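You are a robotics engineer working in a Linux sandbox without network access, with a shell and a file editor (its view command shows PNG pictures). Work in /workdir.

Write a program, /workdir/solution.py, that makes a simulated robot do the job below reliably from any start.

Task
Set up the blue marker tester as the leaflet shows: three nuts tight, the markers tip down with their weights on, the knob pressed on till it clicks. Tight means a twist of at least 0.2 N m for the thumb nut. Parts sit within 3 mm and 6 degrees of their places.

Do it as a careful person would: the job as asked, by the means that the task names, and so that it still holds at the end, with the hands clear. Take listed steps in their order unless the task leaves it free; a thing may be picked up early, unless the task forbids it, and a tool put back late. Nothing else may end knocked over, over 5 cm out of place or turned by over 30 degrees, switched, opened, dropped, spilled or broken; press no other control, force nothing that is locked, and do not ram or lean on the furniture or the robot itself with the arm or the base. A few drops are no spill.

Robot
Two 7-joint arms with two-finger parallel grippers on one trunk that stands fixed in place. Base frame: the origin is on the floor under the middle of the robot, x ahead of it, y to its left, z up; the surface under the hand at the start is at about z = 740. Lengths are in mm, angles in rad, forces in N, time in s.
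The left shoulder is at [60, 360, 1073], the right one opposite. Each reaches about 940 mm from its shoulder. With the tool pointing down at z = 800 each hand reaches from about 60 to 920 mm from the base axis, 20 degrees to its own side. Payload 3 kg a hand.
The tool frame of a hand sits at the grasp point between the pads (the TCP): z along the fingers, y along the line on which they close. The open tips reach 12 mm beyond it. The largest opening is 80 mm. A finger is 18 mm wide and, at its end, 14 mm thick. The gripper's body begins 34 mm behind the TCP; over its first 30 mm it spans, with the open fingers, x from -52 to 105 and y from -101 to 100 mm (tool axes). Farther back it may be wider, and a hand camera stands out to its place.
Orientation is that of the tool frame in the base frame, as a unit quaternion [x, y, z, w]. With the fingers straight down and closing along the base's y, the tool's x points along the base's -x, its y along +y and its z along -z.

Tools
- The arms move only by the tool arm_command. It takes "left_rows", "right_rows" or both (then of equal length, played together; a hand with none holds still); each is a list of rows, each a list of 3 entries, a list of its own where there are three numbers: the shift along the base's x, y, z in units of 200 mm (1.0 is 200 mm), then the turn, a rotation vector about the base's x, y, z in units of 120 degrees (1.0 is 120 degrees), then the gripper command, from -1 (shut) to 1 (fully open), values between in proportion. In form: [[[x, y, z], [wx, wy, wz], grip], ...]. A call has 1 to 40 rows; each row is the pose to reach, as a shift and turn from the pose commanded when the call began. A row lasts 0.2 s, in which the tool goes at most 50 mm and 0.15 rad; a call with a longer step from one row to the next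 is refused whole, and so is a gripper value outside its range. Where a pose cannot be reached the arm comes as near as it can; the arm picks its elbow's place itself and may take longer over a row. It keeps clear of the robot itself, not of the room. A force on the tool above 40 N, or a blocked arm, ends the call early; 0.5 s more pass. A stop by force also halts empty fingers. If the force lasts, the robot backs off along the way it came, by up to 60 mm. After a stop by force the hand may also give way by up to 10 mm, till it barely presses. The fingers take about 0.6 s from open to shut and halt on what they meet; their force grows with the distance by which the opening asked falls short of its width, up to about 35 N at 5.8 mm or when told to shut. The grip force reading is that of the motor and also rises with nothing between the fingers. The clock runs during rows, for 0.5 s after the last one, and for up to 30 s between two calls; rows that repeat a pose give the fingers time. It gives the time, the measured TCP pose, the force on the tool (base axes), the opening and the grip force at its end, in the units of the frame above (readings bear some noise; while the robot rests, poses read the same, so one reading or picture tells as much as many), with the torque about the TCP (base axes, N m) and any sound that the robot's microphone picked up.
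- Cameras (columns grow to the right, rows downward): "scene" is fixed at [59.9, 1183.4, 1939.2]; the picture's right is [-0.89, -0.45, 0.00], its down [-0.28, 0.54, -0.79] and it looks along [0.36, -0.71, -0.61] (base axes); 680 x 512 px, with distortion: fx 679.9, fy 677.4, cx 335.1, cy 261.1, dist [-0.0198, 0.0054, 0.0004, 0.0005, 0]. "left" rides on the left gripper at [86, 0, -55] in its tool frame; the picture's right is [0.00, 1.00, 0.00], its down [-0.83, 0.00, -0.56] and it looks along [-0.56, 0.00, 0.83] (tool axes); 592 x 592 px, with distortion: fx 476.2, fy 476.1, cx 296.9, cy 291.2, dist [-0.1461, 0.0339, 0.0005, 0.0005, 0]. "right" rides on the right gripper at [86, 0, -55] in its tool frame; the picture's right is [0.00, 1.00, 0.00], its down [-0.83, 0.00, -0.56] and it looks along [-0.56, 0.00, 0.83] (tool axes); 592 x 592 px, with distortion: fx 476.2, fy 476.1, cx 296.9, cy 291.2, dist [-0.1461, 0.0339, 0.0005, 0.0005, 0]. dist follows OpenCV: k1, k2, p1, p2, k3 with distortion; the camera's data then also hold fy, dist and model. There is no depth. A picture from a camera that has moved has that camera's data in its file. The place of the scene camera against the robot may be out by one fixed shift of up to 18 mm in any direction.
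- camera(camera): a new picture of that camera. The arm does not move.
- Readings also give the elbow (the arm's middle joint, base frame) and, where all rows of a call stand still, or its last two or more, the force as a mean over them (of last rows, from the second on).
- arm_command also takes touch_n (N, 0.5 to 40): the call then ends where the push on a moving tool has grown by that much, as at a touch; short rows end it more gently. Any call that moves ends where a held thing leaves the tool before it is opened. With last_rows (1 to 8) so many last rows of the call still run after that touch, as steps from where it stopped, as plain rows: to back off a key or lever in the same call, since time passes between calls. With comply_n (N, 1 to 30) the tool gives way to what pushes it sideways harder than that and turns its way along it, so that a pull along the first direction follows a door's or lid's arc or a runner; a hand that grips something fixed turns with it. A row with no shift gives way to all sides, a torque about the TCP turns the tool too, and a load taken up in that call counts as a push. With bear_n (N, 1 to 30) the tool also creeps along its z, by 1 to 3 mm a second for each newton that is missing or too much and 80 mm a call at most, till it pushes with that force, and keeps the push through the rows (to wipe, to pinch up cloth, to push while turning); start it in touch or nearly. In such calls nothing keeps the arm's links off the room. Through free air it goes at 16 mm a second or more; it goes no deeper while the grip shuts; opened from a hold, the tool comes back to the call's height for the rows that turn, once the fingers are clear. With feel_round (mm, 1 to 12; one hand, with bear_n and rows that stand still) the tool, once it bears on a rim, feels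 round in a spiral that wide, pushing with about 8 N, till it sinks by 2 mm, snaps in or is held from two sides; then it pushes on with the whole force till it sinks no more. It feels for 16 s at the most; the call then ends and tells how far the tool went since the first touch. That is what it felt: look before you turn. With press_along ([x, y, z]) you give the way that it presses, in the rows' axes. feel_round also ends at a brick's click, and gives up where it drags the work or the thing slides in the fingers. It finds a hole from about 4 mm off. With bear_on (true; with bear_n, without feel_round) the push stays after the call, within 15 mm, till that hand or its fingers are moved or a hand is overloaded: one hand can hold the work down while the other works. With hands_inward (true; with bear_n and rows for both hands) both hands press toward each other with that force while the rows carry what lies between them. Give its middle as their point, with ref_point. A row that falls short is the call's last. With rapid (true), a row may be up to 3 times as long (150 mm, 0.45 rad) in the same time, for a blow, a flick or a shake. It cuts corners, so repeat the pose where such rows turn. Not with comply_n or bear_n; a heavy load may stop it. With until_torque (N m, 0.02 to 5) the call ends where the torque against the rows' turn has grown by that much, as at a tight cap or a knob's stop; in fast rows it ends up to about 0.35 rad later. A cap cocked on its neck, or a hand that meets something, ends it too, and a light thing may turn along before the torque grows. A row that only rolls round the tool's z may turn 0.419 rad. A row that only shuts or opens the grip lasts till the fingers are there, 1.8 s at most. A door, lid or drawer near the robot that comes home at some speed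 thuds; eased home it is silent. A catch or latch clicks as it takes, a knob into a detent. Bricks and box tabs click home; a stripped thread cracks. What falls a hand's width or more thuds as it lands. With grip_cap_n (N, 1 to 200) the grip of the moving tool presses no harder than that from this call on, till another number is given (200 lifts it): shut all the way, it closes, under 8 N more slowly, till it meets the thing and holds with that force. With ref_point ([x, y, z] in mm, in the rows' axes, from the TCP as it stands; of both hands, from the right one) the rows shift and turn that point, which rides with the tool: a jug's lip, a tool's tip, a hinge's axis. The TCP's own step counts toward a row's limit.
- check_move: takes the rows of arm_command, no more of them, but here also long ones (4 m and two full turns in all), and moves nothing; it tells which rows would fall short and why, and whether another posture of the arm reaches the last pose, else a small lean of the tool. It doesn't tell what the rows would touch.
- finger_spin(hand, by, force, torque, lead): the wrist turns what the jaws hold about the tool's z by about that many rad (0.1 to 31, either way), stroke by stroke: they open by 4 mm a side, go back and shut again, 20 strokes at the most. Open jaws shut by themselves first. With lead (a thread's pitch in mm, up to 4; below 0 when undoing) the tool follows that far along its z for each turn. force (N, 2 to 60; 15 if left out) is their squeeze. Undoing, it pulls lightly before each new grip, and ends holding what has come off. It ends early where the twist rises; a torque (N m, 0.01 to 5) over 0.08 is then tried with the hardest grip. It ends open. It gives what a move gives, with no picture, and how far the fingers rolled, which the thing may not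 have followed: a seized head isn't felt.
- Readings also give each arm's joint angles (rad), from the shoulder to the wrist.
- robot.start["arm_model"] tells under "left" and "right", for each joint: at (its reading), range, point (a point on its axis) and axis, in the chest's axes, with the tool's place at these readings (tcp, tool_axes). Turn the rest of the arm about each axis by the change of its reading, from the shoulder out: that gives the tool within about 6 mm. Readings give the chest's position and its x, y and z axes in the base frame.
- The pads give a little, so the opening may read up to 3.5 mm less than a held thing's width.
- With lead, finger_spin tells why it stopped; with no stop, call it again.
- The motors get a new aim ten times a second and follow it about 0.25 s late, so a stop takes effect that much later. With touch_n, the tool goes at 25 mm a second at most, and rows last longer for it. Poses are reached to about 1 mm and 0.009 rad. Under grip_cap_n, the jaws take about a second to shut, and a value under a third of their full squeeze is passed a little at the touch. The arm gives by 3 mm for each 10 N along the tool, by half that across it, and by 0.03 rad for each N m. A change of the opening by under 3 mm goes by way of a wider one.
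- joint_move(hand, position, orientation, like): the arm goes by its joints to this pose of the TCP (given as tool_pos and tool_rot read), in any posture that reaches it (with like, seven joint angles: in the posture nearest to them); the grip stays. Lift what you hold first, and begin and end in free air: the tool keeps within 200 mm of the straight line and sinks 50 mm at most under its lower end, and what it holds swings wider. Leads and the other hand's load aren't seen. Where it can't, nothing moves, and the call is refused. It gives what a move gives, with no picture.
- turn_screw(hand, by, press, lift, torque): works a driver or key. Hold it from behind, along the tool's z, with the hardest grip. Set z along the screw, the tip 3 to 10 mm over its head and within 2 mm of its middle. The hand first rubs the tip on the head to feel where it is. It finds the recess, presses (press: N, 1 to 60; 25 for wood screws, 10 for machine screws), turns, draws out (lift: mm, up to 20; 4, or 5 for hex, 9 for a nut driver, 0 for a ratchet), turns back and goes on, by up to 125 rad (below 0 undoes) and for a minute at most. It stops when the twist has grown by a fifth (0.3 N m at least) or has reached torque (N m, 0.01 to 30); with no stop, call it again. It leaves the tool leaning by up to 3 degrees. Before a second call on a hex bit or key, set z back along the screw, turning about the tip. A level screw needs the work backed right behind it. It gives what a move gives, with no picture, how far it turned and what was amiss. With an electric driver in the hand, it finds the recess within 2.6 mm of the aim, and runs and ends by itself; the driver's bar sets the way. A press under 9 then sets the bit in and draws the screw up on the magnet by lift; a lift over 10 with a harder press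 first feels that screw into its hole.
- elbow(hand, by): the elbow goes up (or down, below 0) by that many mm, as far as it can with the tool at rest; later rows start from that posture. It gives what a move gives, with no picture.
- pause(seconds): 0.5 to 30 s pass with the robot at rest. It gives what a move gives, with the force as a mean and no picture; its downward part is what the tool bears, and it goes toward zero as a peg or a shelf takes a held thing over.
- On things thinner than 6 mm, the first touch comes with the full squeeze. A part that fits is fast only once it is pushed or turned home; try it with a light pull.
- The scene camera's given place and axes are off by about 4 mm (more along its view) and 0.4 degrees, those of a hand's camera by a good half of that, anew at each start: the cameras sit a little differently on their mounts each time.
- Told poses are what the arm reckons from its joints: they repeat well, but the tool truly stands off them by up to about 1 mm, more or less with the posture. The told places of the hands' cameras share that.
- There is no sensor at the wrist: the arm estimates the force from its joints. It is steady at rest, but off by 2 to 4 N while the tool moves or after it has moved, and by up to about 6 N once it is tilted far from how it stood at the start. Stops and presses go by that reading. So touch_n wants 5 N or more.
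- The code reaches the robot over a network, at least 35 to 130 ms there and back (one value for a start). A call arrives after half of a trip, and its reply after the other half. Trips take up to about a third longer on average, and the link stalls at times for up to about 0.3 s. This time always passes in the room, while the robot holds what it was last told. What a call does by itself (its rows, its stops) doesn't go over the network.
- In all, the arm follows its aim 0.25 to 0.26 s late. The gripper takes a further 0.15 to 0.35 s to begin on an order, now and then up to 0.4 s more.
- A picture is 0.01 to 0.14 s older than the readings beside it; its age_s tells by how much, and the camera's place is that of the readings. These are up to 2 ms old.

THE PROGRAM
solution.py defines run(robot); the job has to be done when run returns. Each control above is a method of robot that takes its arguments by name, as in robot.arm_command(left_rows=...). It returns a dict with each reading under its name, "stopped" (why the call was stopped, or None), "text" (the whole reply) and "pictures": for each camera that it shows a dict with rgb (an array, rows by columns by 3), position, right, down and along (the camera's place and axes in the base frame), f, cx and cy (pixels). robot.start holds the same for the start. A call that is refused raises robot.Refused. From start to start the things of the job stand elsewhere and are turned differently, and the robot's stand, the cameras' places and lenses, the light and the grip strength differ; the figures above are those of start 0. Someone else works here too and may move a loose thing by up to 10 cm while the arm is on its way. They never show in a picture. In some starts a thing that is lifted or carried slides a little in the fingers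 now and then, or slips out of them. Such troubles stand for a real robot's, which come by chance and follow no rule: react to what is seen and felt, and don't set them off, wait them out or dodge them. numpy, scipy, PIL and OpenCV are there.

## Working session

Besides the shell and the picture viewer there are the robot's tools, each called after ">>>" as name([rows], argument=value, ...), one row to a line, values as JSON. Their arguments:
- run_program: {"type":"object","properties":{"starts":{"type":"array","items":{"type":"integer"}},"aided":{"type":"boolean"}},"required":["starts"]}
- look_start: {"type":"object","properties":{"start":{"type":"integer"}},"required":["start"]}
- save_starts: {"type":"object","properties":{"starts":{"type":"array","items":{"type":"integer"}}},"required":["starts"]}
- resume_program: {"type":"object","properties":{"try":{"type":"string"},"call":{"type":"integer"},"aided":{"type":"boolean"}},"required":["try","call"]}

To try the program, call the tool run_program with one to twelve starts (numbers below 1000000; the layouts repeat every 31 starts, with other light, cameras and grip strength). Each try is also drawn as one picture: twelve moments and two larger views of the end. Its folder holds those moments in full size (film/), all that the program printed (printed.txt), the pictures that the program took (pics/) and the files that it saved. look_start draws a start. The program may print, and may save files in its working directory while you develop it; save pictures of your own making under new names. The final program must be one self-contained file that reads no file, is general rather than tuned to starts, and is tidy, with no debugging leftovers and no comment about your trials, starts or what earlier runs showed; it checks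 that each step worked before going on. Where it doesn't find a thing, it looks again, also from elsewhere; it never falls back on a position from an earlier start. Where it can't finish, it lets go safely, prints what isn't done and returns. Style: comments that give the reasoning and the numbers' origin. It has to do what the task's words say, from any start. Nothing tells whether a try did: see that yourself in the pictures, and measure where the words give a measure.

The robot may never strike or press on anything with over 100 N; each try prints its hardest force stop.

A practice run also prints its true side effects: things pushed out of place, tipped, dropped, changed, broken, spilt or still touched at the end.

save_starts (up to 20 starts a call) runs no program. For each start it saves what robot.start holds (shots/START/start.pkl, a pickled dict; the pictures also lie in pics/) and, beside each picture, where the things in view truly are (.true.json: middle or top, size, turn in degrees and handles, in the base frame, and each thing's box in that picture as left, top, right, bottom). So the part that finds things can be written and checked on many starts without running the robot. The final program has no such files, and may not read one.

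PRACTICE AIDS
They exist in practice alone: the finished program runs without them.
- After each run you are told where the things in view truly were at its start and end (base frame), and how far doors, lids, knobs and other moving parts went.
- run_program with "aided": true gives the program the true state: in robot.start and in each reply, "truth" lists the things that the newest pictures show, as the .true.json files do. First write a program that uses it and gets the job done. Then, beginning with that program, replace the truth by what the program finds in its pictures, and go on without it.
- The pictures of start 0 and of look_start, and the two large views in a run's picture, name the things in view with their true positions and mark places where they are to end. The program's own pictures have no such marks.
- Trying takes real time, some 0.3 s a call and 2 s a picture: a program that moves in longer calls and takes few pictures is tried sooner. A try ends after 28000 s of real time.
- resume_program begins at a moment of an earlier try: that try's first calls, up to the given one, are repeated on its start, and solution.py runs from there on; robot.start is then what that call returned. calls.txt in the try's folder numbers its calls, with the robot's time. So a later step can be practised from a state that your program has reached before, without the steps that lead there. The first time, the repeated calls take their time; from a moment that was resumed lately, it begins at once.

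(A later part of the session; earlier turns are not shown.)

View /workdir/v/a.png

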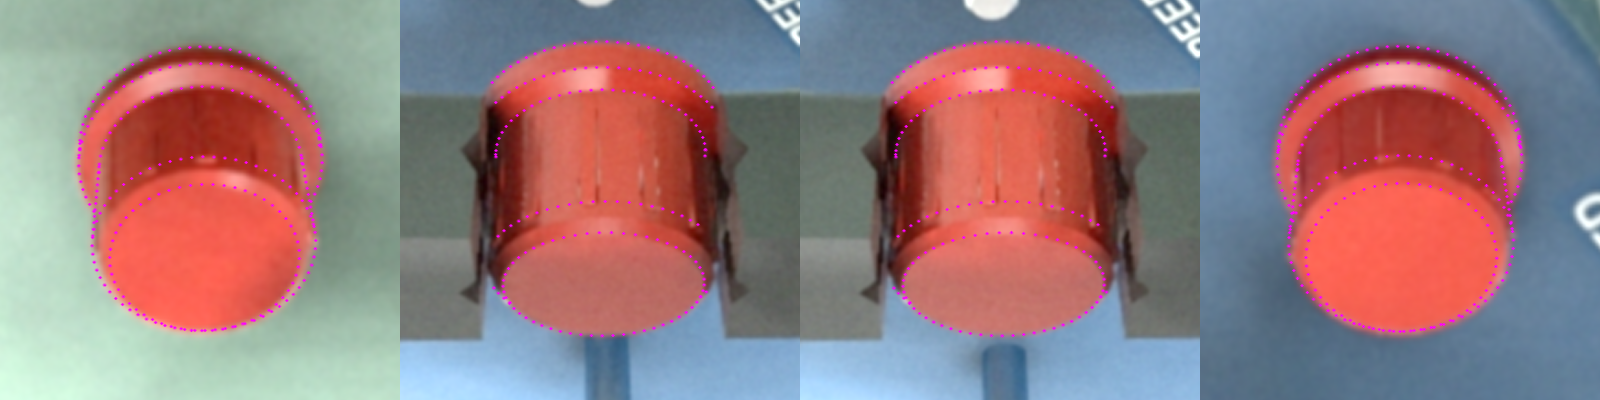

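```bash
cd /workdir; ls; wc -l src/*; cat build.sh; cat foot.py
```

```text
bak
big.pkl
build.sh
collect.py
dev.py
dv.py
foot.py
lib0.py
lib1.py
mounts0.pkl
pics
runs
shots
solution.py
src
start0
tab.py
v
worlds.pkl
  191 src/s1_shapes.py
  190 src/s2_vision.py
  165 src/s3_kit.py
  139 src/s4_world.py
  221 src/s5_search.py
  326 src/s6_plan.py
  189 src/s7_arm.py
  224 src/s8_scene.py
  283 src/s9_job.py
 1928 total
#!/bin/sh
# ./build.sh -> with the logging footer; ./build.sh final -> without
cd /workdir
cat src/s*.py > solution.py
[ "$1" = final ] || cat foot.py >> solution.py
python -c "import ast;ast.parse(open('/workdir/solution.py').read())" && wc -l solution.py


# ================================================================ DEV FOOTER
import pickle, time, traceback
np.set_printoptions(precision=1, suppress=True, linewidth=220)
LOG = open('log.txt', 'w')
SHOTS, STATE = [], dict(truth=None, job=None, calls=0, tag='', pics=0)
TRUE = {'ring': 'thrust ring', 'nut': 'thumb nut', 'bush': 'guide bush', 'weight': 'load weight', 'knob': 'knob', 'disc': 'test disc',
        'bar': 'bridge bar', 'marker': 'test marker', 'pillar': 'pillar', 'board': 'board', 'tester': 'tester'}
def log(*a):
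    job = STATE['job']
    print(f"[{job.hands.readings['time'] if job else 0:6.1f} c{STATE['calls']}]", *a, file=LOG, flush=True)
def fp(p): return 'None' if p is None else f'{p.p} T{p.tilt:.1f}'
def vs_truth(kind, pose):
    ts = [t for t in STATE['truth'] or [] if TRUE[kind.name] in t['name']]
    if pose is None or not ts: return ''
    t = min(ts, key=lambda t: np.linalg.norm(pose.p - t['centre']))
    return f" err {pose.p - t['centre']} trueT{t['tilt']}" if np.linalg.norm(pose.p - t['centre']) < 30 else ' (no truth)'
class Spy:
    def __init__(s, robot): s.r, s.start, s.Refused = robot, robot.start, robot.Refused
    def camera(s, **k):
        r = s.r.camera(**k); STATE['calls'] += 1; STATE['truth'] = r.get('truth'); return r
    def __getattr__(s, name):
        def call(**k):
            STATE['calls'] += 1
            r = getattr(s.r, name)(**k)
            h = 'left' if 'left_rows' in k or k.get('hand') == 'left' else 'right'
            extra = [l[:160] for l in r['text'].split('\n') if not l.startswith(('left_', 'right_', 'chest', 'time', 'right joints', 'left joints', 'truth', 'stopped in', 'stops so'))]
            opts = {a: b for a, b in k.items() if 'rows' not in a}
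            print(f"      . {r['time']} c{STATE['calls']} {h[0]} n{len(k.get(h + '_rows', []))} {opts or ''} p{r[h + '_tool_pos']} F{r[h + '_contact_force']} T{r[h + '_torque']} w{r[h + '_grip_width']} e{r[h + '_elbow'][2]:.0f}",
                  (r['stopped'] or '')[:110], extra or '', file=LOG, flush=True)
            return r
        return call
def wrap(owner, name, after=None, before=None):
    get = (lambda: owner[name]) if isinstance(owner, dict) else (lambda: getattr(owner, name))
    f = get()
    def g(*a, **k):
        if before: before(*a, **k)
        t = time.process_time(); r = f(*a, **k)
        if after: log(f'{name}:', after(r, *a, **k), f'({time.process_time() - t:.1f}s)')
        return r
    owner.__setitem__(name, g) if isinstance(owner, dict) else setattr(owner, name, g)
def pack(things): return [(t.kind.name, t.pose.p, t.pose.R, t.colour, t.lodged, t.fitted) for t in things]
def keep(r, arm):
    job = STATE['job']
    SHOTS.append(dict(hand=arm.side, pic={**r[0], 'rgb': cv2.imencode('.png', r[0]['rgb'])[1]}, tool=(r[1].p, r[1].R), width=r[2], truth=STATE['truth'], call=STATE['calls'],
                      things=pack(job.scene.things), held=arm.thing and (job.scene.things.index(arm.thing), arm.held.p, arm.held.R),
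                      step=job.steps.index(job.undone[0]) if job.undone else 18))
    return f'#{len(SHOTS) - 1}'
def plan_text(p): return 'None' if not p else f'{p.side} price {p.price:.1f} pitch {p.grasp.pitch} at {p.grasp.tool.p} open {p.opening:.0f} pick {p.pick.p} lean {180 - p.pick.tilt:.0f} yaw {p.pick.yaw + 180:.0f} place {p.place.p} lean {180 - p.place.tilt:.0f} yaw {p.place.yaw + 180:.0f}'
wrap(Arm, 'picture', keep)
wrap(Scene, 'take_stock', lambda r, s, v: ''.join(f'\n    {t.colour}{t.kind.name} {fp(t.pose)}' for t in s.things if not t.fitted or t is s.tester) + f'\n    missing {[k.name for k in s.missing(*MOVABLE)]}')
wrap(Scene, 'urgent', lambda r, s, st: [f'{t.kind.name} {fp(t.pose)}' for t in r])
wrap(Scene, 'refit', lambda r, s, t, v: f'{t.kind.name} {fp(r[0])} score {r[1]:.2f}')
wrap(Scene, 'drift', lambda r, s, *a: f'{r(s.tester.pose.p) - s.tester.pose.p} yaw {r.yaw:.2f}')
wrap(Scene, 'sight', lambda r, s, st, *a: f'goal {r[0].p} mouth {r[1]}')
wrap(Arm, 'look_past_load', lambda r, a: f'held {a.held.p} load {fp(a.load)}' + vs_truth(a.thing.kind, a.load), lambda a: log('   before: held', a.held.p, fp(a.load)))
wrap(Job, 'examine', lambda r, j, a, t, *x: f'{t.kind.name} was {fp(t.pose)} seen {fp(r)}' + vs_truth(t.kind, r))
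wrap(Job, 'take', None, lambda j, t, p: log('TAKE', t.colour + t.kind.name, fp(t.pose), plan_text(p)))
wrap(Job, 'set_aside', None, lambda j, t, p: log('ASIDE', t.kind.name))
wrap(Job, 'perform', None, lambda j, s: log('STEP', s.title))
wrap(Job, 'short', lambda r, j, a, s, h: f'{r} {a.pose.p - h.p}')
wrap(globals(), 'plan_strokes', lambda r, *a: f'{r[0]} {fp(r[1])} {r[2]}')
wrap(globals(), 'true_mount', lambda r, *a: f'{r[0].p} {r[1]:.2f}')
_init = Job.__init__
def _new(j, robot): _init(j, robot); STATE['job'] = j
Job.__init__ = _new
_print, _run = print, run
def print(*a, **k):
    if 'file' in k: return _print(*a, **k)
    log('PRINT', *a)
    if not str(a[0]).startswith('Fitted'): _print(f"t{STATE['job'].hands.readings['time']:.0f} c{STATE['calls']}", *[str(x)[:200] for x in a])
def run(robot):
    try:
        _run(Spy(robot))
    except Exception:
        _print(traceback.format_exc()[-1500:]); log(traceback.format_exc())
    job = STATE['job']
    pickle.dump(dict(shots=SHOTS, ground=cv2.imencode('.png', (job.scene.ground - TABLE).astype(np.uint16))[1],
                     cams={s: (a.mount.p, a.mount.R, a.cast) for s, a in job.hands.arms.items() if a.mount}), open('shots.pkl', 'wb'))
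```

```bash
cd /workdir; cat src/s1_shapes.py src/s2_vision.py
```

```text
import contextlib
import copy
import functools
import itertools
import re
from dataclasses import dataclass

import cv2
import numpy as np
from scipy.spatial.transform import Rotation

UP = np.array([0.0, 0.0, 1.0])


def unit(v):
    v = np.asarray(v, float)
    return v / np.maximum(np.linalg.norm(v, axis=-1, keepdims=True), 1e-9)


def turn(vector):
    return Rotation.from_rotvec(vector).as_matrix()


def turn_vector(matrix):
    return Rotation.from_matrix(matrix).as_rotvec()


def about_z(degrees):
    return turn(UP * np.radians(degrees))


def swing_vector(start, end):
    """The shortest turn that takes the direction start to the direction end."""
    axis = np.cross(start, end)
    size = np.linalg.norm(axis)
    if size < 1e-9:
        return np.zeros(3) if np.dot(start, end) > 0 else np.array([np.pi, 0, 0])
    return axis / size * np.arctan2(size, np.dot(start, end))


def swing(start, end):
    return turn(swing_vector(start, end))


def degrees_between(a, b):
    return np.degrees(np.arccos(np.clip(np.dot(a, b), -1, 1)))


class Pose:
    """A place p and axes R. Poses chain with @, and a pose called on points carries them along."""

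    def __init__(self, p=(0, 0, 0), R=np.eye(3)):
        self.p, self.R = np.array(p, float), np.array(R, float)

    def __matmul__(self, other):
        return Pose(self(other.p), self.R @ other.R)

    def __call__(self, points):
        return np.asarray(points, float) @ self.R.T + self.p

    def inverse(self):
        return Pose(-self.p @ self.R, self.R.T)

    def shifted(self, by):
        return Pose(self.p + by, self.R)

    def at_height(self, z):
        return Pose([self.p[0], self.p[1], z], self.R)

    @property
    def axis(self):
        return self.R[:, 2]

    @property
    def tilt(self):
        return degrees_between(self.axis, UP)

    @property
    def yaw(self):
        return np.degrees(np.arctan2(self.R[1, 0], self.R[0, 0]))


# ---------------------------------------------------------------- shapes

class Lathe:
    """A turned body, given by its outline: (radius, height) from the bottom, outward, up and back in."""

    def __init__(self, outline, at=(0, 0, 0), cut=False):
        self.outline, self.at, self.cut = np.array(outline, float), np.array(at, float), cut
        self.low, self.radius = self.outline[:, 1].min(), self.outline[:, 0].max()
        cells = np.round((self.outline - [0, self.low]) * 10).astype(np.int32) + [0, 4]
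        self.section = np.zeros((cells[:, 1].max() + 5, cells[:, 0].max() + 5), np.uint8)
        cv2.fillPoly(self.section, [cells], 1)
        # A skin of 0.2 mm counts as air, so that a body doesn't hide the edges that lie on it.
        self.section = (cv2.dilate if cut else cv2.erode)(self.section, np.ones((5, 5), np.uint8)) > 0

    def holds(self, points):
        q = points - self.at
        row = np.clip((q[..., 2] - self.low) * 10 + 4.5, 0, self.section.shape[0] - 1).astype(int)
        col = np.minimum(np.hypot(q[..., 0], q[..., 1]) * 10 + 0.5, self.section.shape[1] - 1).astype(int)
        return self.section[row, col]

    def edges(self, eye, step):
        """Points and directions of the rims, and of the lines along which the eye grazes the sides."""
        eye = eye - self.at
        found = []
        for r, h in self.outline[self.outline[:, 0] > 0]:
            a = np.linspace(0, 2 * np.pi, max(8, int(2 * np.pi * r / step)), endpoint=False)
            c, s, zero = np.cos(a), np.sin(a), 0 * a
            found.append(np.stack([r * c, r * s, zero + h, -s, c, zero], 1))
        for (r0, h0), (r1, h1) in zip(self.outline, self.outline[1:]):
            if h1 - h0 < 2.5 or self.cut:
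                continue
            cosine = (r0 + (r1 - r0) / (h1 - h0) * (eye[2] - h0)) / max(np.hypot(*eye[:2]), 1e-6)
            for side in (1, -1) if abs(cosine) < 1 else ():
                a = np.arctan2(eye[1], eye[0]) + side * np.arccos(cosine)
                found.append(line([r0 * np.cos(a), r0 * np.sin(a), h0], [r1 * np.cos(a), r1 * np.sin(a), h1], step))
        return np.concatenate(found) + np.r_[self.at, 0, 0, 0]

    def skin(self, step):
        rings = []
        for start, end in zip(self.outline, self.outline[1:]):
            for r, h in np.linspace(start, end, int(np.linalg.norm(end - start) / step) + 2):
                a = np.linspace(0, 2 * np.pi, int(2 * np.pi * r / step) + 1, endpoint=False)
                rings.append(np.stack([r * np.cos(a), r * np.sin(a), 0 * a + h], 1))
        return np.unique(np.concatenate(rings), axis=0) + self.at


class Box:
    cut = False

    def __init__(self, low, high):
        self.low, self.high = np.array(low, float), np.array(high, float)

    def holds(self, points):
        return np.all((points > self.low + 0.2) & (points < self.high - 0.2), axis=-1)

    def edges(self, eye, step):
        corners = np.array(list(itertools.product(*zip(self.low, self.high))))
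        return np.concatenate([line(a, b, step) for a, b in itertools.combinations(corners, 2)
                               if np.count_nonzero(a != b) == 1])

    def skin(self, step):
        sides = [np.linspace(a, b, int((b - a) / step) + 2) for a, b in zip(self.low, self.high)]
        points = np.stack(np.meshgrid(*sides), -1).reshape(-1, 3)
        return points[np.any((points == self.low) | (points == self.high), axis=1)]


def line(start, end, step):
    start, end = np.array(start, float), np.array(end, float)
    count = max(1, round(np.linalg.norm(end - start) / step))
    points = start + np.outer((np.arange(count) + 0.5) / count, end - start)
    return np.c_[points, np.tile(unit(end - start), (count, 1))]


class Shape:
    """Bodies that make up one thing. step is the spacing of the points along its edges."""
    SIGHT = np.array([0.7, 1.5, 3, 5, 8, 12, 17, 23, 30, 40, 55])

    def __init__(self, *bodies, step=2.0):
        self.bodies, self.step = bodies, step

    def holds(self, points):
        inside = np.zeros(points.shape[:-1], bool)
        for body in self.bodies:
            inside = inside & ~body.holds(points) if body.cut else inside | body.holds(points)
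        return inside

    def hides(self, points, eye):
        return self.holds(points[:, None] + unit(eye - points)[:, None] * self.SIGHT[:, None]).any(1)

    def edges(self, pose, eye, coarse=1):
        """The edges that the eye sees, as points and directions in the base frame."""
        eye = pose.inverse()(eye)
        found = np.concatenate([body.edges(eye, self.step * coarse) for body in self.bodies])
        found = found[~self.hides(found[:, :3], eye)]
        return pose(found[:, :3]), found[:, 3:] @ pose.R.T

    @functools.cache
    def skin(self, step):
        return np.concatenate([body.skin(step) for body in self.bodies if not body.cut])

    def aspects(self):
        """A turned shape's edges as seen from 0, 10, ... 180 degrees off its axis, padded to one length,
        and which entries count."""
        eyes = [350 * np.array([np.sin(a), 0, np.cos(a)]) for a in np.radians(np.arange(0, 181, 10))]
        seen = [np.hstack(self.edges(Pose(), eye, coarse=1.7)) for eye in eyes]
        length = max(map(len, seen))
        return (np.array([np.resize(edges, (length, 6)) for edges in seen]),
                np.array([np.arange(length) < len(edges) for edges in seen]))


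# ---------------------------------------------------------------- pictures

FAINT = 0.028  # a step of this share of the brightness per pixel counts as half an edge
GRAINY = 2.5   # as does one of this many times the picture's median slope, which is its grain
WAYS = 8       # edge directions that are told apart

# Colours are read as log(red / green), log(blue / green), which shade leaves alone. The mat, the
# commonest colour in view, serves as grey card against each camera's cast: it lies this far from grey.
MAT_CHROMA = np.array([-0.17, -0.08])
# Hue (degrees), its tolerance and the least saturation, in that same plane.
TONES = {'yellow': (-80, 15, 0.3), 'brown': (-48, 17, 0.3), 'red': (0, 28, 0.35), 'blue': (118, 35, 0.18)}


def disc_kernel(radius):
    y, x = np.ogrid[-int(radius):int(radius) + 1, -int(radius):int(radius) + 1]
    return (np.hypot(x, y) <= radius).astype(np.uint8)


def grown(image, radius):
    return cv2.dilate(image.astype(np.uint8) if image.dtype == bool else image, disc_kernel(radius)).astype(image.dtype)


def chroma_of(rgb):
    logs = np.log(cv2.GaussianBlur(rgb.astype(np.float32), (0, 0), 1.2) + 3)
    return logs[..., [0, 2]] - logs[..., [1]]


def colour_cast(pictures):
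    """What grey looks like to a camera, from the commonest greenish colour in its pictures."""
    chroma = np.concatenate([chroma_of(picture['rgb'])[::4, ::4].reshape(-1, 2) for picture in pictures])
    counts, reds, blues = np.histogram2d(*chroma.T, bins=50, range=[(-0.55, -0.05), (-0.35, 0.15)])
    row, col = np.unravel_index(np.argmax(cv2.GaussianBlur(counts, (0, 0), 1.5)), counts.shape)
    return np.array([reds[row], blues[col]]) + 0.005 - MAT_CHROMA


def way_index(normals):
    return np.round(np.arctan2(normals[..., 1], normals[..., 0]) * WAYS / np.pi).astype(int) % WAYS


class View:
    """A picture with its camera (x right, y down, z along the view). blind: groups of points whose
    hulls block the view, as the fingers do."""

    def __init__(self, picture, camera, cast=(0, 0), blind=()):
        self.camera, self.cast = camera, np.float32(cast)
        self.focal = np.array([picture['f'], picture.get('fy', picture['f'])])
        self.middle = np.array([picture['cx'], picture['cy']])
        self.lens = np.array(picture.get('dist', np.zeros(5)), float)
        self.rgb = cv2.GaussianBlur(picture['rgb'].astype(np.float32), (0, 0), 0.7)
        self.grain = np.median(np.linalg.norm(self.rgb[::3, 2:] - self.rgb[::3, :-2], axis=2)) / 2
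        self.usable = np.zeros(self.rgb.shape[:2], bool)
        self.usable[4:-4, 4:-4] = True
        for points in blind:
            self.usable &= ~grown(self.hull(points), 3)

    @property
    def eye(self):
        return self.camera.p

    def closer(self, centre, reach, density=1.4):
        """The part within reach mm of a point, as a view of its own with that many pixels to the mm."""
        zoom = density * np.linalg.norm(centre - self.eye) / self.focal[0]
        half = int(reach * density)
        corner = np.c_[zoom * np.eye(2), half - zoom * self.project(centre)]
        part = View.__new__(View)
        part.camera, part.cast, part.lens = self.camera, self.cast, self.lens
        part.grain = self.grain * min(zoom, 1 / zoom)
        part.focal, part.middle = self.focal * zoom, corner @ np.r_[self.middle, 1]
        smooth = cv2.GaussianBlur(self.rgb, (0, 0), 0.7 * np.sqrt(max(zoom ** -2 - 1, 0.01)))
        part.rgb = cv2.warpAffine(smooth, corner, (2 * half, 2 * half), borderMode=cv2.BORDER_REPLICATE)
        part.usable = cv2.warpAffine(self.usable.astype(np.uint8), corner, (2 * half, 2 * half)) > 0
        part.usable[[0, -1]] = part.usable[:, [0, -1]] = False
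        return part

    def project(self, points):
        q = (np.asarray(points, float) - self.eye) @ self.camera.R
        xy = np.clip(q[..., :2] / np.maximum(q[..., 2:], 1.0), -1.5, 1.5)
        x, y = xy[..., 0], xy[..., 1]
        k1, k2, p1, p2, k3 = self.lens
        r2 = x * x + y * y
        radial = 1 + r2 * (k1 + r2 * (k2 + r2 * k3))
        return np.stack([x * radial + 2 * p1 * x * y + p2 * (r2 + 2 * x * x),
                         y * radial + 2 * p2 * x * y + p1 * (r2 + 2 * y * y)], -1) * self.focal + self.middle

    def pixel(self, image, uv):
        """The image's values at the nearest pixels; the border stands for all that lies outside."""
        col = np.clip(uv[..., 0] + 0.5, 0, image.shape[1] - 1).astype(int)
        row = np.clip(uv[..., 1] + 0.5, 0, image.shape[0] - 1).astype(int)
        return image[row, col]

    def shows(self, points):
        return self.pixel(self.usable, self.project(points))

    def hull(self, points):
        mask = np.zeros(self.usable.shape, np.uint8)
        return cv2.fillConvexPoly(mask, cv2.convexHull(self.project(points).round().astype(np.int32)), 1) > 0

    def normals(self, points, ways, uv):
        return unit(self.project(points + 0.1 * ways) - uv)[..., ::-1] * [1, -1]

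    def outline(self, shape, pose, cover=None):
        """The shape's edge points that this picture can show, their pixels, and the normals there."""
        points, ways = shape.edges(pose, self.eye)
        uv = self.project(points)
        shown = self.pixel(self.usable, uv)
        if cover is not None:
            shown &= ~cover.hides(points, self.eye)
        return points[shown], uv[shown], self.normals(points, ways, uv)[shown]

    def chroma(self):
        return chroma_of(self.rgb) - self.cast

    def tone(self, name):
        """Which pixels have this colour."""
        if name == 'mat':
            return np.linalg.norm(self.chroma - MAT_CHROMA, axis=2) < 0.07
        saturation = np.linalg.norm(self.chroma, axis=2)
        if name == 'grey':
            return (saturation < 0.2) & ~self.tone('mat')
        hue, tolerance, least = TONES[name]
        hues = np.degrees(np.arctan2(self.chroma[..., 1], self.chroma[..., 0]))
        return (np.abs(hues - hue) < tolerance) & (saturation > least)

    def sharpness(self, slope, level):
        return slope ** 2 / (slope ** 2 + (FAINT * (level + 15)) ** 2 + (GRAINY * self.grain) ** 2)

    def crests(self):
        """Per pixel, how clear an edge runs through it, and the angle of its normal."""
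        level = cv2.blur(self.rgb.mean(2), (9, 9))
        gx, gy = (cv2.Sobel(self.rgb, cv2.CV_32F, *order) / 8 for order in ((1, 0), (0, 1)))
        xx, xy, yy = (gx * gx).sum(2), (gx * gy).sum(2), (gy * gy).sum(2)
        slope, angle = np.sqrt(np.hypot(xx - yy, 2 * xy)), 0.5 * np.arctan2(2 * xy, xx - yy)
        rows, cols = np.indices(slope.shape, np.float32)
        beside = [cv2.remap(slope, cols + k * np.cos(angle), rows + k * np.sin(angle), cv2.INTER_LINEAR) for k in (-1, 1)]
        return self.sharpness(slope, level) * (slope >= np.maximum(*beside)), angle

    def nearest_edges(self, uv, normals, reach):
        """How far along each normal the best edge lies (pixels), and how clear it is (0 to 1)."""
        offsets = np.arange(-np.ceil(reach) - 1.5, np.ceil(reach) + 1.6, 0.5)
        at = (uv[:, None] + normals[:, None] * offsets[:, None]).astype(np.float32)
        along = (normals[:, None, ::-1] * [1, -1]).astype(np.float32)
        strips = [cv2.remap(self.rgb, at + k * along, None, cv2.INTER_LINEAR) for k in (-1, 0, 1)]
        profile = sum(strips) / 3
        level = profile.mean((1, 2))[:, None]
        slope = np.linalg.norm(profile[:, 2:] - profile[:, :-2], axis=2)
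        crosswise = np.linalg.norm(strips[2] - strips[0], axis=2)[:, 2:-2] / 2
        before, peak, after = slope[:, :-2], slope[:, 1:-1], slope[:, 2:]
        place = offsets[2:-2] + 0.25 * (after - before) / np.maximum(2 * peak - before - after, 1e-6)
        clear = self.sharpness(np.maximum(peak - 1.5 * crosswise, 0), level) * ((peak >= before) & (peak > after))
        best = np.argmax(clear * (peak / (level + 15) + 0.3) * np.exp(-(offsets[2:-2] / reach) ** 2), axis=1)
        rows = np.arange(len(uv))
        return np.clip(place[rows, best], -reach - 1, reach + 1), clear[rows, best]


def motion(view, points, uv, normals, centre):
    """How far the points' pixels move along their normals for small shifts of, and turns about, the centre."""
    shift = np.stack([((view.project(points + 0.01 * e) - uv) * normals).sum(1) * 100 for e in np.eye(3)], 1)
    return np.c_[shift, np.cross(points - centre, shift)]


def fit(shape, pose, views, doubt, reaches=(4, 3, 2, 1.5, 1.5), cover=None, axes=np.eye(3)):
    """Moves the shape till its edges lie on those of the pictures. doubt: how far the shifts along the axes
    (mm) and the turns about them (degrees) may be off at the outset. Gives the pose and the share of the edges found."""
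    frame = np.kron(np.eye(2), axes)
    weight = frame / (np.r_[doubt[:3], np.radians(doubt[3:])] + 1e-5) ** 2 @ frame.T
    moved, score = np.zeros(6), 0.0
    for reach in reaches:
        rows = []
        for view in views:
            points, uv, normals = view.outline(shape, pose, cover)
            if len(points) >= 8:
                # Neighbouring points share their errors, so a view weighs as 30 points at the most.
                rows.append(np.c_[motion(view, points, uv, normals, pose.p), *view.nearest_edges(uv, normals, reach),
                                  np.full(len(points), min(1, 30 / len(points)))])
        if not rows:
            return pose, 0.0
        rows = np.concatenate(rows)
        slope, (gap, clear, share) = rows[:, :6], rows[:, 6:].T
        step = np.zeros(6)
        for _ in range(4):
            agree = share * clear / (1 + ((gap - slope @ step) / (0.5 * reach)) ** 2) ** 2
            step = np.linalg.solve(slope.T @ (slope * agree[:, None]) + weight, slope.T @ (gap * agree) - weight @ moved)
        moved += step
        pose = Pose(pose.p + step[:3], turn(step[3:]) @ pose.R)
        score = np.mean(clear * np.exp(-(gap - slope @ step) ** 2))
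    return pose, score
```

```bash
cd /workdir; cat src/s3_kit.py src/s4_world.py
```

```text
# ---------------------------------------------------------------- the kit

# All sizes are in mm, measured on the kit with the hand cameras. A part's origin is its middle, and
# its z points up once it is fitted.
TABLE = 740.0


@dataclass(eq=False)
class Kind:
    name: str
    shape: Shape
    count: int = 1
    tone: str = 'grey'
    width: float = 0       # across the place where it is gripped
    zone: tuple = (0, 0)   # the heights between which it can be gripped
    lean: float = 20       # degrees by which the hand may lean while it is fitted
    turned: bool = True    # the same from all sides
    two_ended: bool = False

    def bottom(self):
        return self.shape.skin(4)[:, 2].min()

    def top(self):
        return self.shape.skin(4)[:, 2].max()

    def size(self):
        return np.linalg.norm(self.shape.skin(4), axis=1).max()


def pin(radius, low, high, x=0, y=0, chamfer=0):
    top = [(radius, high - chamfer), (radius - chamfer, high)] if chamfer else [(radius, high)]
    return Lathe([(0, low), (radius, low), *top, (0, high)], at=(x, y, 0))


def hole(radius, low, high, x=0, y=0):
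    return Lathe([(0, low), (radius, low), (radius, high), (0, high)], at=(x, y, 0), cut=True)


# Places on the tester, from the middle of its top; x points away from the robot, y to the left.
SPINDLE, SHAFT = (0, 0), (-58, -82)
STUDS = (42, 88), (42, -88)
GUIDES = (42, 40), (42, 0), (42, -40)
SPINDLE_TOP, SHAFT_TOP, STUD_TOP = 40, 10, 90
TESTER = Kind('tester', Shape(
    Box((-79, -109, -40), (79, 109, 0)), pin(4, 0, SPINDLE_TOP, chamfer=1), pin(3, 0, SHAFT_TOP, *SHAFT),
    *(pin(4, 0, STUD_TOP, *stud, chamfer=1) for stud in STUDS),
    *(Box((80, y - 13, -40), (98, y + 13, -36)) for y in (-65, 65)),
    *(pin(5, -36, -32, 90, y) for y in (-65, 65)), step=4), tone='blue', turned=False)

# The parts board with its pegs and the marker rack, from the middle of its top.
PILLAR_PEGS = [(50, y) for y in (-46, 0, 46)]
RACK_HOLES = [(100, y) for y in (-46, 0, 46)]
BOARD = Kind('board', Shape(
    Box((-125, -70, -10), (125, 70, 0)), Box((82, -70, 0), (118, 70, 48)),
    *(pin(radius, 0, 6, x, y) for x, radius in ((-100, 3.5), (-50, 7), (0, 7), (50, 3.5)) for y in (-46, 0, 46)),
    *(hole(9.5, 8, 48, *at) for at in RACK_HOLES), step=4), turned=False)

KNOB = Kind('knob', Shape(Lathe([(3, -9), (12.6, -9), (12.6, -6.3), (10.7, -5), (10.9, 7.5), (9.4, 9), (0, 9)])),
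            tone='red', width=22, zone=(-5, 8), lean=15)
RING = Kind('ring', Shape(Lathe([(4.5, -4.3), (5.2, -5), (13.75, -5), (13.75, 5), (5.2, 5), (4.5, 4.3)])),
            tone='brown', width=27.5, zone=(-5, 5), lean=15, two_ended=True)
DISC_FACE = -5.3
DISC = Kind('disc', Shape(Lathe([(4.5, -10), (66, -10), (66, DISC_FACE), (15.6, DISC_FACE), (15.6, 9.8), (5.2, 9.8),
                                 (4.5, 9)]), step=3), width=31.2, zone=(-4, 10))
NUT = Kind('nut', Shape(Lathe([(4.3, -7.5), (8, -7.5), (8, -3.5), (13.2, -3.5), (13.2, 7.5), (5.1, 7.5), (4.3, 6.7)])),
           count=3, tone='yellow', width=26.4, zone=(-3.5, 7.5), lean=15)
PILLAR = Kind('pillar', Shape(Lathe([(4.6, -35), (8.8, -35), (8.8, 35), (4.8, 35)])),
              count=2, width=17.8, zone=(-35, 35), lean=48, two_ended=True)
BAR = Kind('bar', Shape(Box((-18, -104, -5), (18, 104, 5)), *(hole(5.2, -5, 5, 0, y) for y in (-88, 88)),
                        *(hole(12, -5, 5, 0, y) for y in (-40, 0, 40)), step=3),
           width=36, zone=(-5, 5), lean=15, turned=False, two_ended=True)
BUSH = Kind('bush', Shape(Lathe([(8.4, -15), (11.2, -15), (11.2, 0.9), (13.9, 0.9), (13.9, 14.7), (10.1, 14.9), (8.4, 12.8)])),
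            count=3, width=27.8, zone=(1, 15), lean=25)
MARKER = Kind('marker', Shape(Lathe([(0, -66), (0.8, -66), (2.2, -64), (2.2, -60), (2.9, -60), (5.1, -52), (5.3, -40), (7.8, -37),
                                     (7.9, -6.3), (7.9, 34), (7.7, 64), (6.7, 66), (0, 66)])),
              count=3, width=15.8, zone=(-37, 64), lean=48)
WEIGHT = Kind('weight', Shape(Lathe([(0, 0), (9, 0), (9, -14), (13, -14), (13, 13), (12.05, 14), (0, 14)])),
              count=3, width=26, zone=(-14, 13), lean=25)
SMALL_KINDS = KNOB, RING, NUT, BUSH, WEIGHT
PITCH = 1.25  # of the M8 threads


@dataclass(eq=False)
class Step:
    title: str
    kind: Kind
    at: tuple          # where on the tester
    seat: float        # the height of the part's middle over the tester's top, once it is home
    mouth: float       # the height of the top of what it goes onto or into
    mate: Kind = TESTER
    colour: str = ''
    thing: object = None  # the part, once it is home
    failures: int = 0

    @property
    def depth(self):
        """From where the part meets its mate to where it is home."""
        return self.mouth - self.seat - self.kind.bottom

    @property
    def left_over(self):
        """What remains of that after a push: a nut goes 3 mm onto its thread, and is turned the rest."""
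        return self.depth - 3 if self.kind is NUT else 0


def leaflet():
    """The leaflet's steps 2 to 10. It asks for the markers black, blue, red from the left."""
    hands, thirds = ('left', 'right'), ('left', 'middle', 'right')
    return [Step('the knob', KNOB, SHAFT, 9, SHAFT_TOP),
            Step('the thrust ring', RING, SPINDLE, 5, SPINDLE_TOP),
            Step('the disc', DISC, SPINDLE, 20, SPINDLE_TOP),
            Step('the nut on the spindle', NUT, SPINDLE, 37.5, SPINDLE_TOP),
            *(Step(f'the {name} pillar', PILLAR, at, 35, STUD_TOP) for name, at in zip(hands, STUDS)),
            Step('the bar', BAR, GUIDES[1], 75, STUD_TOP),
            *(Step(f'the {name} nut', NUT, at, 87.5, STUD_TOP) for name, at in zip(hands, STUDS)),
            *(Step(f'the {name} bush', BUSH, at, 79, 80, BAR) for name, at in zip(thirds, GUIDES)),
            *(Step(f'the {colour} marker', MARKER, at, 82, 94, BUSH, colour) for colour, at in zip(('black', 'blue', 'red'), GUIDES)),
            *(Step(f'the {name} weight', WEIGHT, at, 148, 148, MARKER) for name, at in zip(thirds, GUIDES))]


# ---------------------------------------------------------------- the hand

# The hand camera's place on the hand, from the robot's description.
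NOMINAL_MOUNT = Pose([86, 0, -55], np.array([[0, 1, 0], unit([-0.8277, 0, -0.5613]), unit([-0.5613, 0, 0.8277])]).T)


def finger_hulls(opening):
    """Corner points round each finger, in the tool frame."""
    sections = (9.2, 0, 14, 10), (9.2, 0, 15, -8), (11, 2, 28, -24), (13, 2, 30, -38)
    return [np.array([(x, side * (opening / 2 + y), z) for half, inner, outer, z in sections
                      for x in (-half, half) for y in (inner, outer)]) for side in (1, -1)]


class FingerLines:
    """The edges of the finger tips that the hand's own camera sees well."""
    cut = False

    def __init__(self, opening):
        self.lines = [np.array(ends) * [1, side, 1] + [0, side * opening / 2, 0] for side in (1, -1) for ends in (
            [(9.12, 0.5, 9.16), (9.12, 8, 9.16)], [(9.12, 9.07, -4.6), (9.12, 9.07, 8.4)],
            [(9.12, 13.88, -4), (9.12, 13.88, 8.4)], [(-8.9, 1, -5.5), (-8.9, 7, -5.5)],
            [(-7, 8.28, -5.6), (7, 8.28, -5.6)])]

    def holds(self, points):
        return np.zeros(points.shape[:-1], bool)

    def edges(self, eye, step):
        return np.concatenate([line(start, end, step) for start, end in self.lines])


def true_mount(pictures, opening):
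    """Each camera sits a few mm off its nominal place, too much for these fits. Where the fingers
    show in its pictures tells by how much."""
    views = [View(picture, NOMINAL_MOUNT) for picture in pictures]
    fingers = Shape(FingerLines(opening), step=1.0)
    starts = [Pose(shift) for shift in itertools.product(np.arange(-7.5, 8, 2.5), repeat=3)]
    rough = max((fit(fingers, start, views[:1], [3, 3, 3, 0.2, 0.02, 0.2], (8, 5, 3)) for start in starts),
                key=lambda found: found[1])[0]
    pose, score = fit(fingers, Pose(rough.p), views, [3, 3, 3, 0.2, 0.02, 0.2])
    return pose.inverse() @ NOMINAL_MOUNT, score


# ---------------------------------------------------------------- the map

# The table is mapped in cells of 2 mm, as far as the arms reach.
CELL, CORNER = 2.0, np.array([200.0, -800.0])
CELLS = np.stack(np.meshgrid(np.arange(CORNER[0], 1200, CELL), np.arange(CORNER[1], 800, CELL), indexing='ij'), -1)


def cell_of(points):
    at = (np.asarray(points)[..., :2] - CORNER) / CELL + 0.5
    return (np.clip(at[..., 0], 0, CELLS.shape[0] - 1).astype(int),
            np.clip(at[..., 1], 0, CELLS.shape[1] - 1).astype(int))


def raised(xy, z):
    return np.concatenate([xy, np.broadcast_to(z, xy.shape[:-1])[..., None]], -1)


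@dataclass(eq=False)
class Thing:
    kind: Kind
    pose: Pose
    colour: str = ''
    lodged: bool = False  # on or in another part, not on the table
    fitted: bool = False  # at its place for good
    moves: int = 0        # how often it was set down elsewhere
    barred: tuple = ()    # grasps that failed on it

    def skin(self, step=1.5):
        return self.pose(self.kind.shape.skin(step))


class Relief:
    """The height of whatever stands on each cell."""
    SIGHT = np.r_[5:60:4, 60:260:8]

    def __init__(self, ground, things=()):
        self.heights = ground.copy()
        for thing in things:
            points = thing.skin()
            np.maximum.at(self.heights, cell_of(points), points[:, 2].astype(np.float32))

    def at(self, points):
        return self.heights[cell_of(points)]

    def hides(self, points, eye):
        rays = points[..., None, :] + unit(eye - points)[..., None, :] * self.SIGHT[:, None]
        return np.any(self.at(rays) > rays[..., 2] + 4, axis=-1)


BARE_TABLE = np.full(CELLS.shape[:2], TABLE, np.float32)


def tone_map(views, tone, z):
    """Per cell: how many views show the point at height z, and in how many it has the tone."""
    seen, toned = np.zeros((2,) + BARE_TABLE.shape, np.float32)
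    for view in views:
        uv = view.project(raised(CELLS, z))
        shown = view.pixel(view.usable, uv)
        seen += shown
        toned += shown & view.pixel(view.tone(tone), uv)
    return seen, toned


def footprint_matches(kind, inside, outside, yaws, lying=False, count=6):
    """The places and yaws at which the kind's footprint covers most of inside and its fringe most of outside."""
    reach = int(kind.size / CELL) + 8
    found = []
    for yaw in yaws:
        R = about_z(yaw) @ turn([0, np.pi / 2 * lying, 0])
        corners = (kind.shape.skin(4) @ R.T)[:, 1::-1] / CELL + reach
        body = cv2.fillConvexPoly(np.zeros((2 * reach + 1,) * 2, np.float32),
                                  cv2.convexHull(corners.round().astype(np.int32)), 1)
        fringe = grown(body, 5) - body
        match = cv2.filter2D(inside, -1, body / body.sum()) + cv2.filter2D(outside, -1, fringe / fringe.sum())
        best = np.unravel_index(np.argmax(match), match.shape)
        found.append((match[best], Pose([*CELLS[best], 0], R)))
    return [pose for _, pose in sorted(found, key=lambda entry: -entry[0])[:count]]


FLAT = [4, 4, 0, 0, 0, 3]    # doubts of a thing that lies flat at a known height
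WIDE = 8, 6, 4, 3, 2, 1.5    # reaches, in pixels, of a fit from a rough place
SEEN = 0.21                  # the score from which a thing counts as seen: chance gives up to 0.17


def find_flat(kind, views, inside, outside, yaws, cover=None):
    """The best fit of a large thing that stands flat on the table, and its score."""
    rough = footprint_matches(kind, inside, outside, yaws)
    return max((fit(kind.shape, pose.at_height(TABLE - kind.bottom), views, FLAT, WIDE, cover) for pose in rough),
               key=lambda found: found[1])


class Group:
    """Several things that are fitted as one, round the point centre."""

    def __init__(self, things, centre):
        self.members = [(thing.kind.shape, thing.pose.shifted(-centre)) for thing in things]

    def edges(self, pose, eye):
        return map(np.concatenate, zip(*(shape.edges(pose @ place, eye) for shape, place in self.members)))


def steady(views, things, cover):
    """Cameras point about 0.2 degrees off, which is 1.5 mm from the height of a survey. Each view is
    turned till the known things lie right in it, so that the views agree about the small parts."""
    for view in views:
        off = fit(Group(things, view.eye), Pose(view.eye), [view], [0.4, 0.4, 0.4, 0.2, 0.2, 0.2], (4, 3, 2, 1.5), cover)[0]
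        view.camera = Pose(view.eye) @ off.inverse() @ view.camera


def blue_maps(views):
    seen, blue = tone_map(views, 'blue', TABLE - TESTER.bottom)
    share = blue / np.maximum(seen, 1)
    return share, 1 - share


def mat_maps(views):
    """The cells that are covered by something, and those where some view shows the bare mat."""
    seen, mat = tone_map(views, 'mat', TABLE + 8)
    bare = (mat > 0.2 * seen) & (mat > 0)
    return ((seen > 0) & ~bare).astype(np.float32), bare.astype(np.float32)


def foreign_ground(covered, bare, known, tester):
    """Heights of all that isn't part of the job: large patches that hide the mat, and what wasn't seen."""
    on_mat = cv2.fillConvexPoly(np.zeros(bare.shape, np.uint8), cv2.convexHull(cv2.findNonZero(
        cv2.morphologyEx(bare.astype(np.uint8), cv2.MORPH_OPEN, disc_kernel(12)))), 1) > 0
    other = cv2.medianBlur((bare == 0).astype(np.uint8), 9).astype(bool) & ~grown(known.heights > TABLE, 2)
    # Parts are under 45 mm across, so a patch that holds a circle of 56 mm is something else.
    cores = cv2.erode(other.astype(np.uint8), disc_kernel(14))
    other = grown(cv2.morphologyEx(cores, cv2.MORPH_CLOSE, disc_kernel(20)), 15) > 0
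    # Behind the tester stand leaflets, 270 mm high, which lean back by 26 degrees: they rise by
    # 2 mm for each mm from their front edge. The other kit's pens are 160 mm high.
    behind = other & (CELLS[..., 0] > tester.p[0] + 115)
    slope = np.minimum(np.cumsum(behind, axis=0) * CELL * 2.05 + 8, 270)
    tall = np.where(behind, slope, 160)
    beside = ~on_mat & (CELLS[..., 0] < tester.p[0] + 115) & (covered > 0) | (CELLS[..., 0] < 400)
    return (TABLE + np.where(other, np.where(beside, 40, tall), 0)).astype(np.float32)
```

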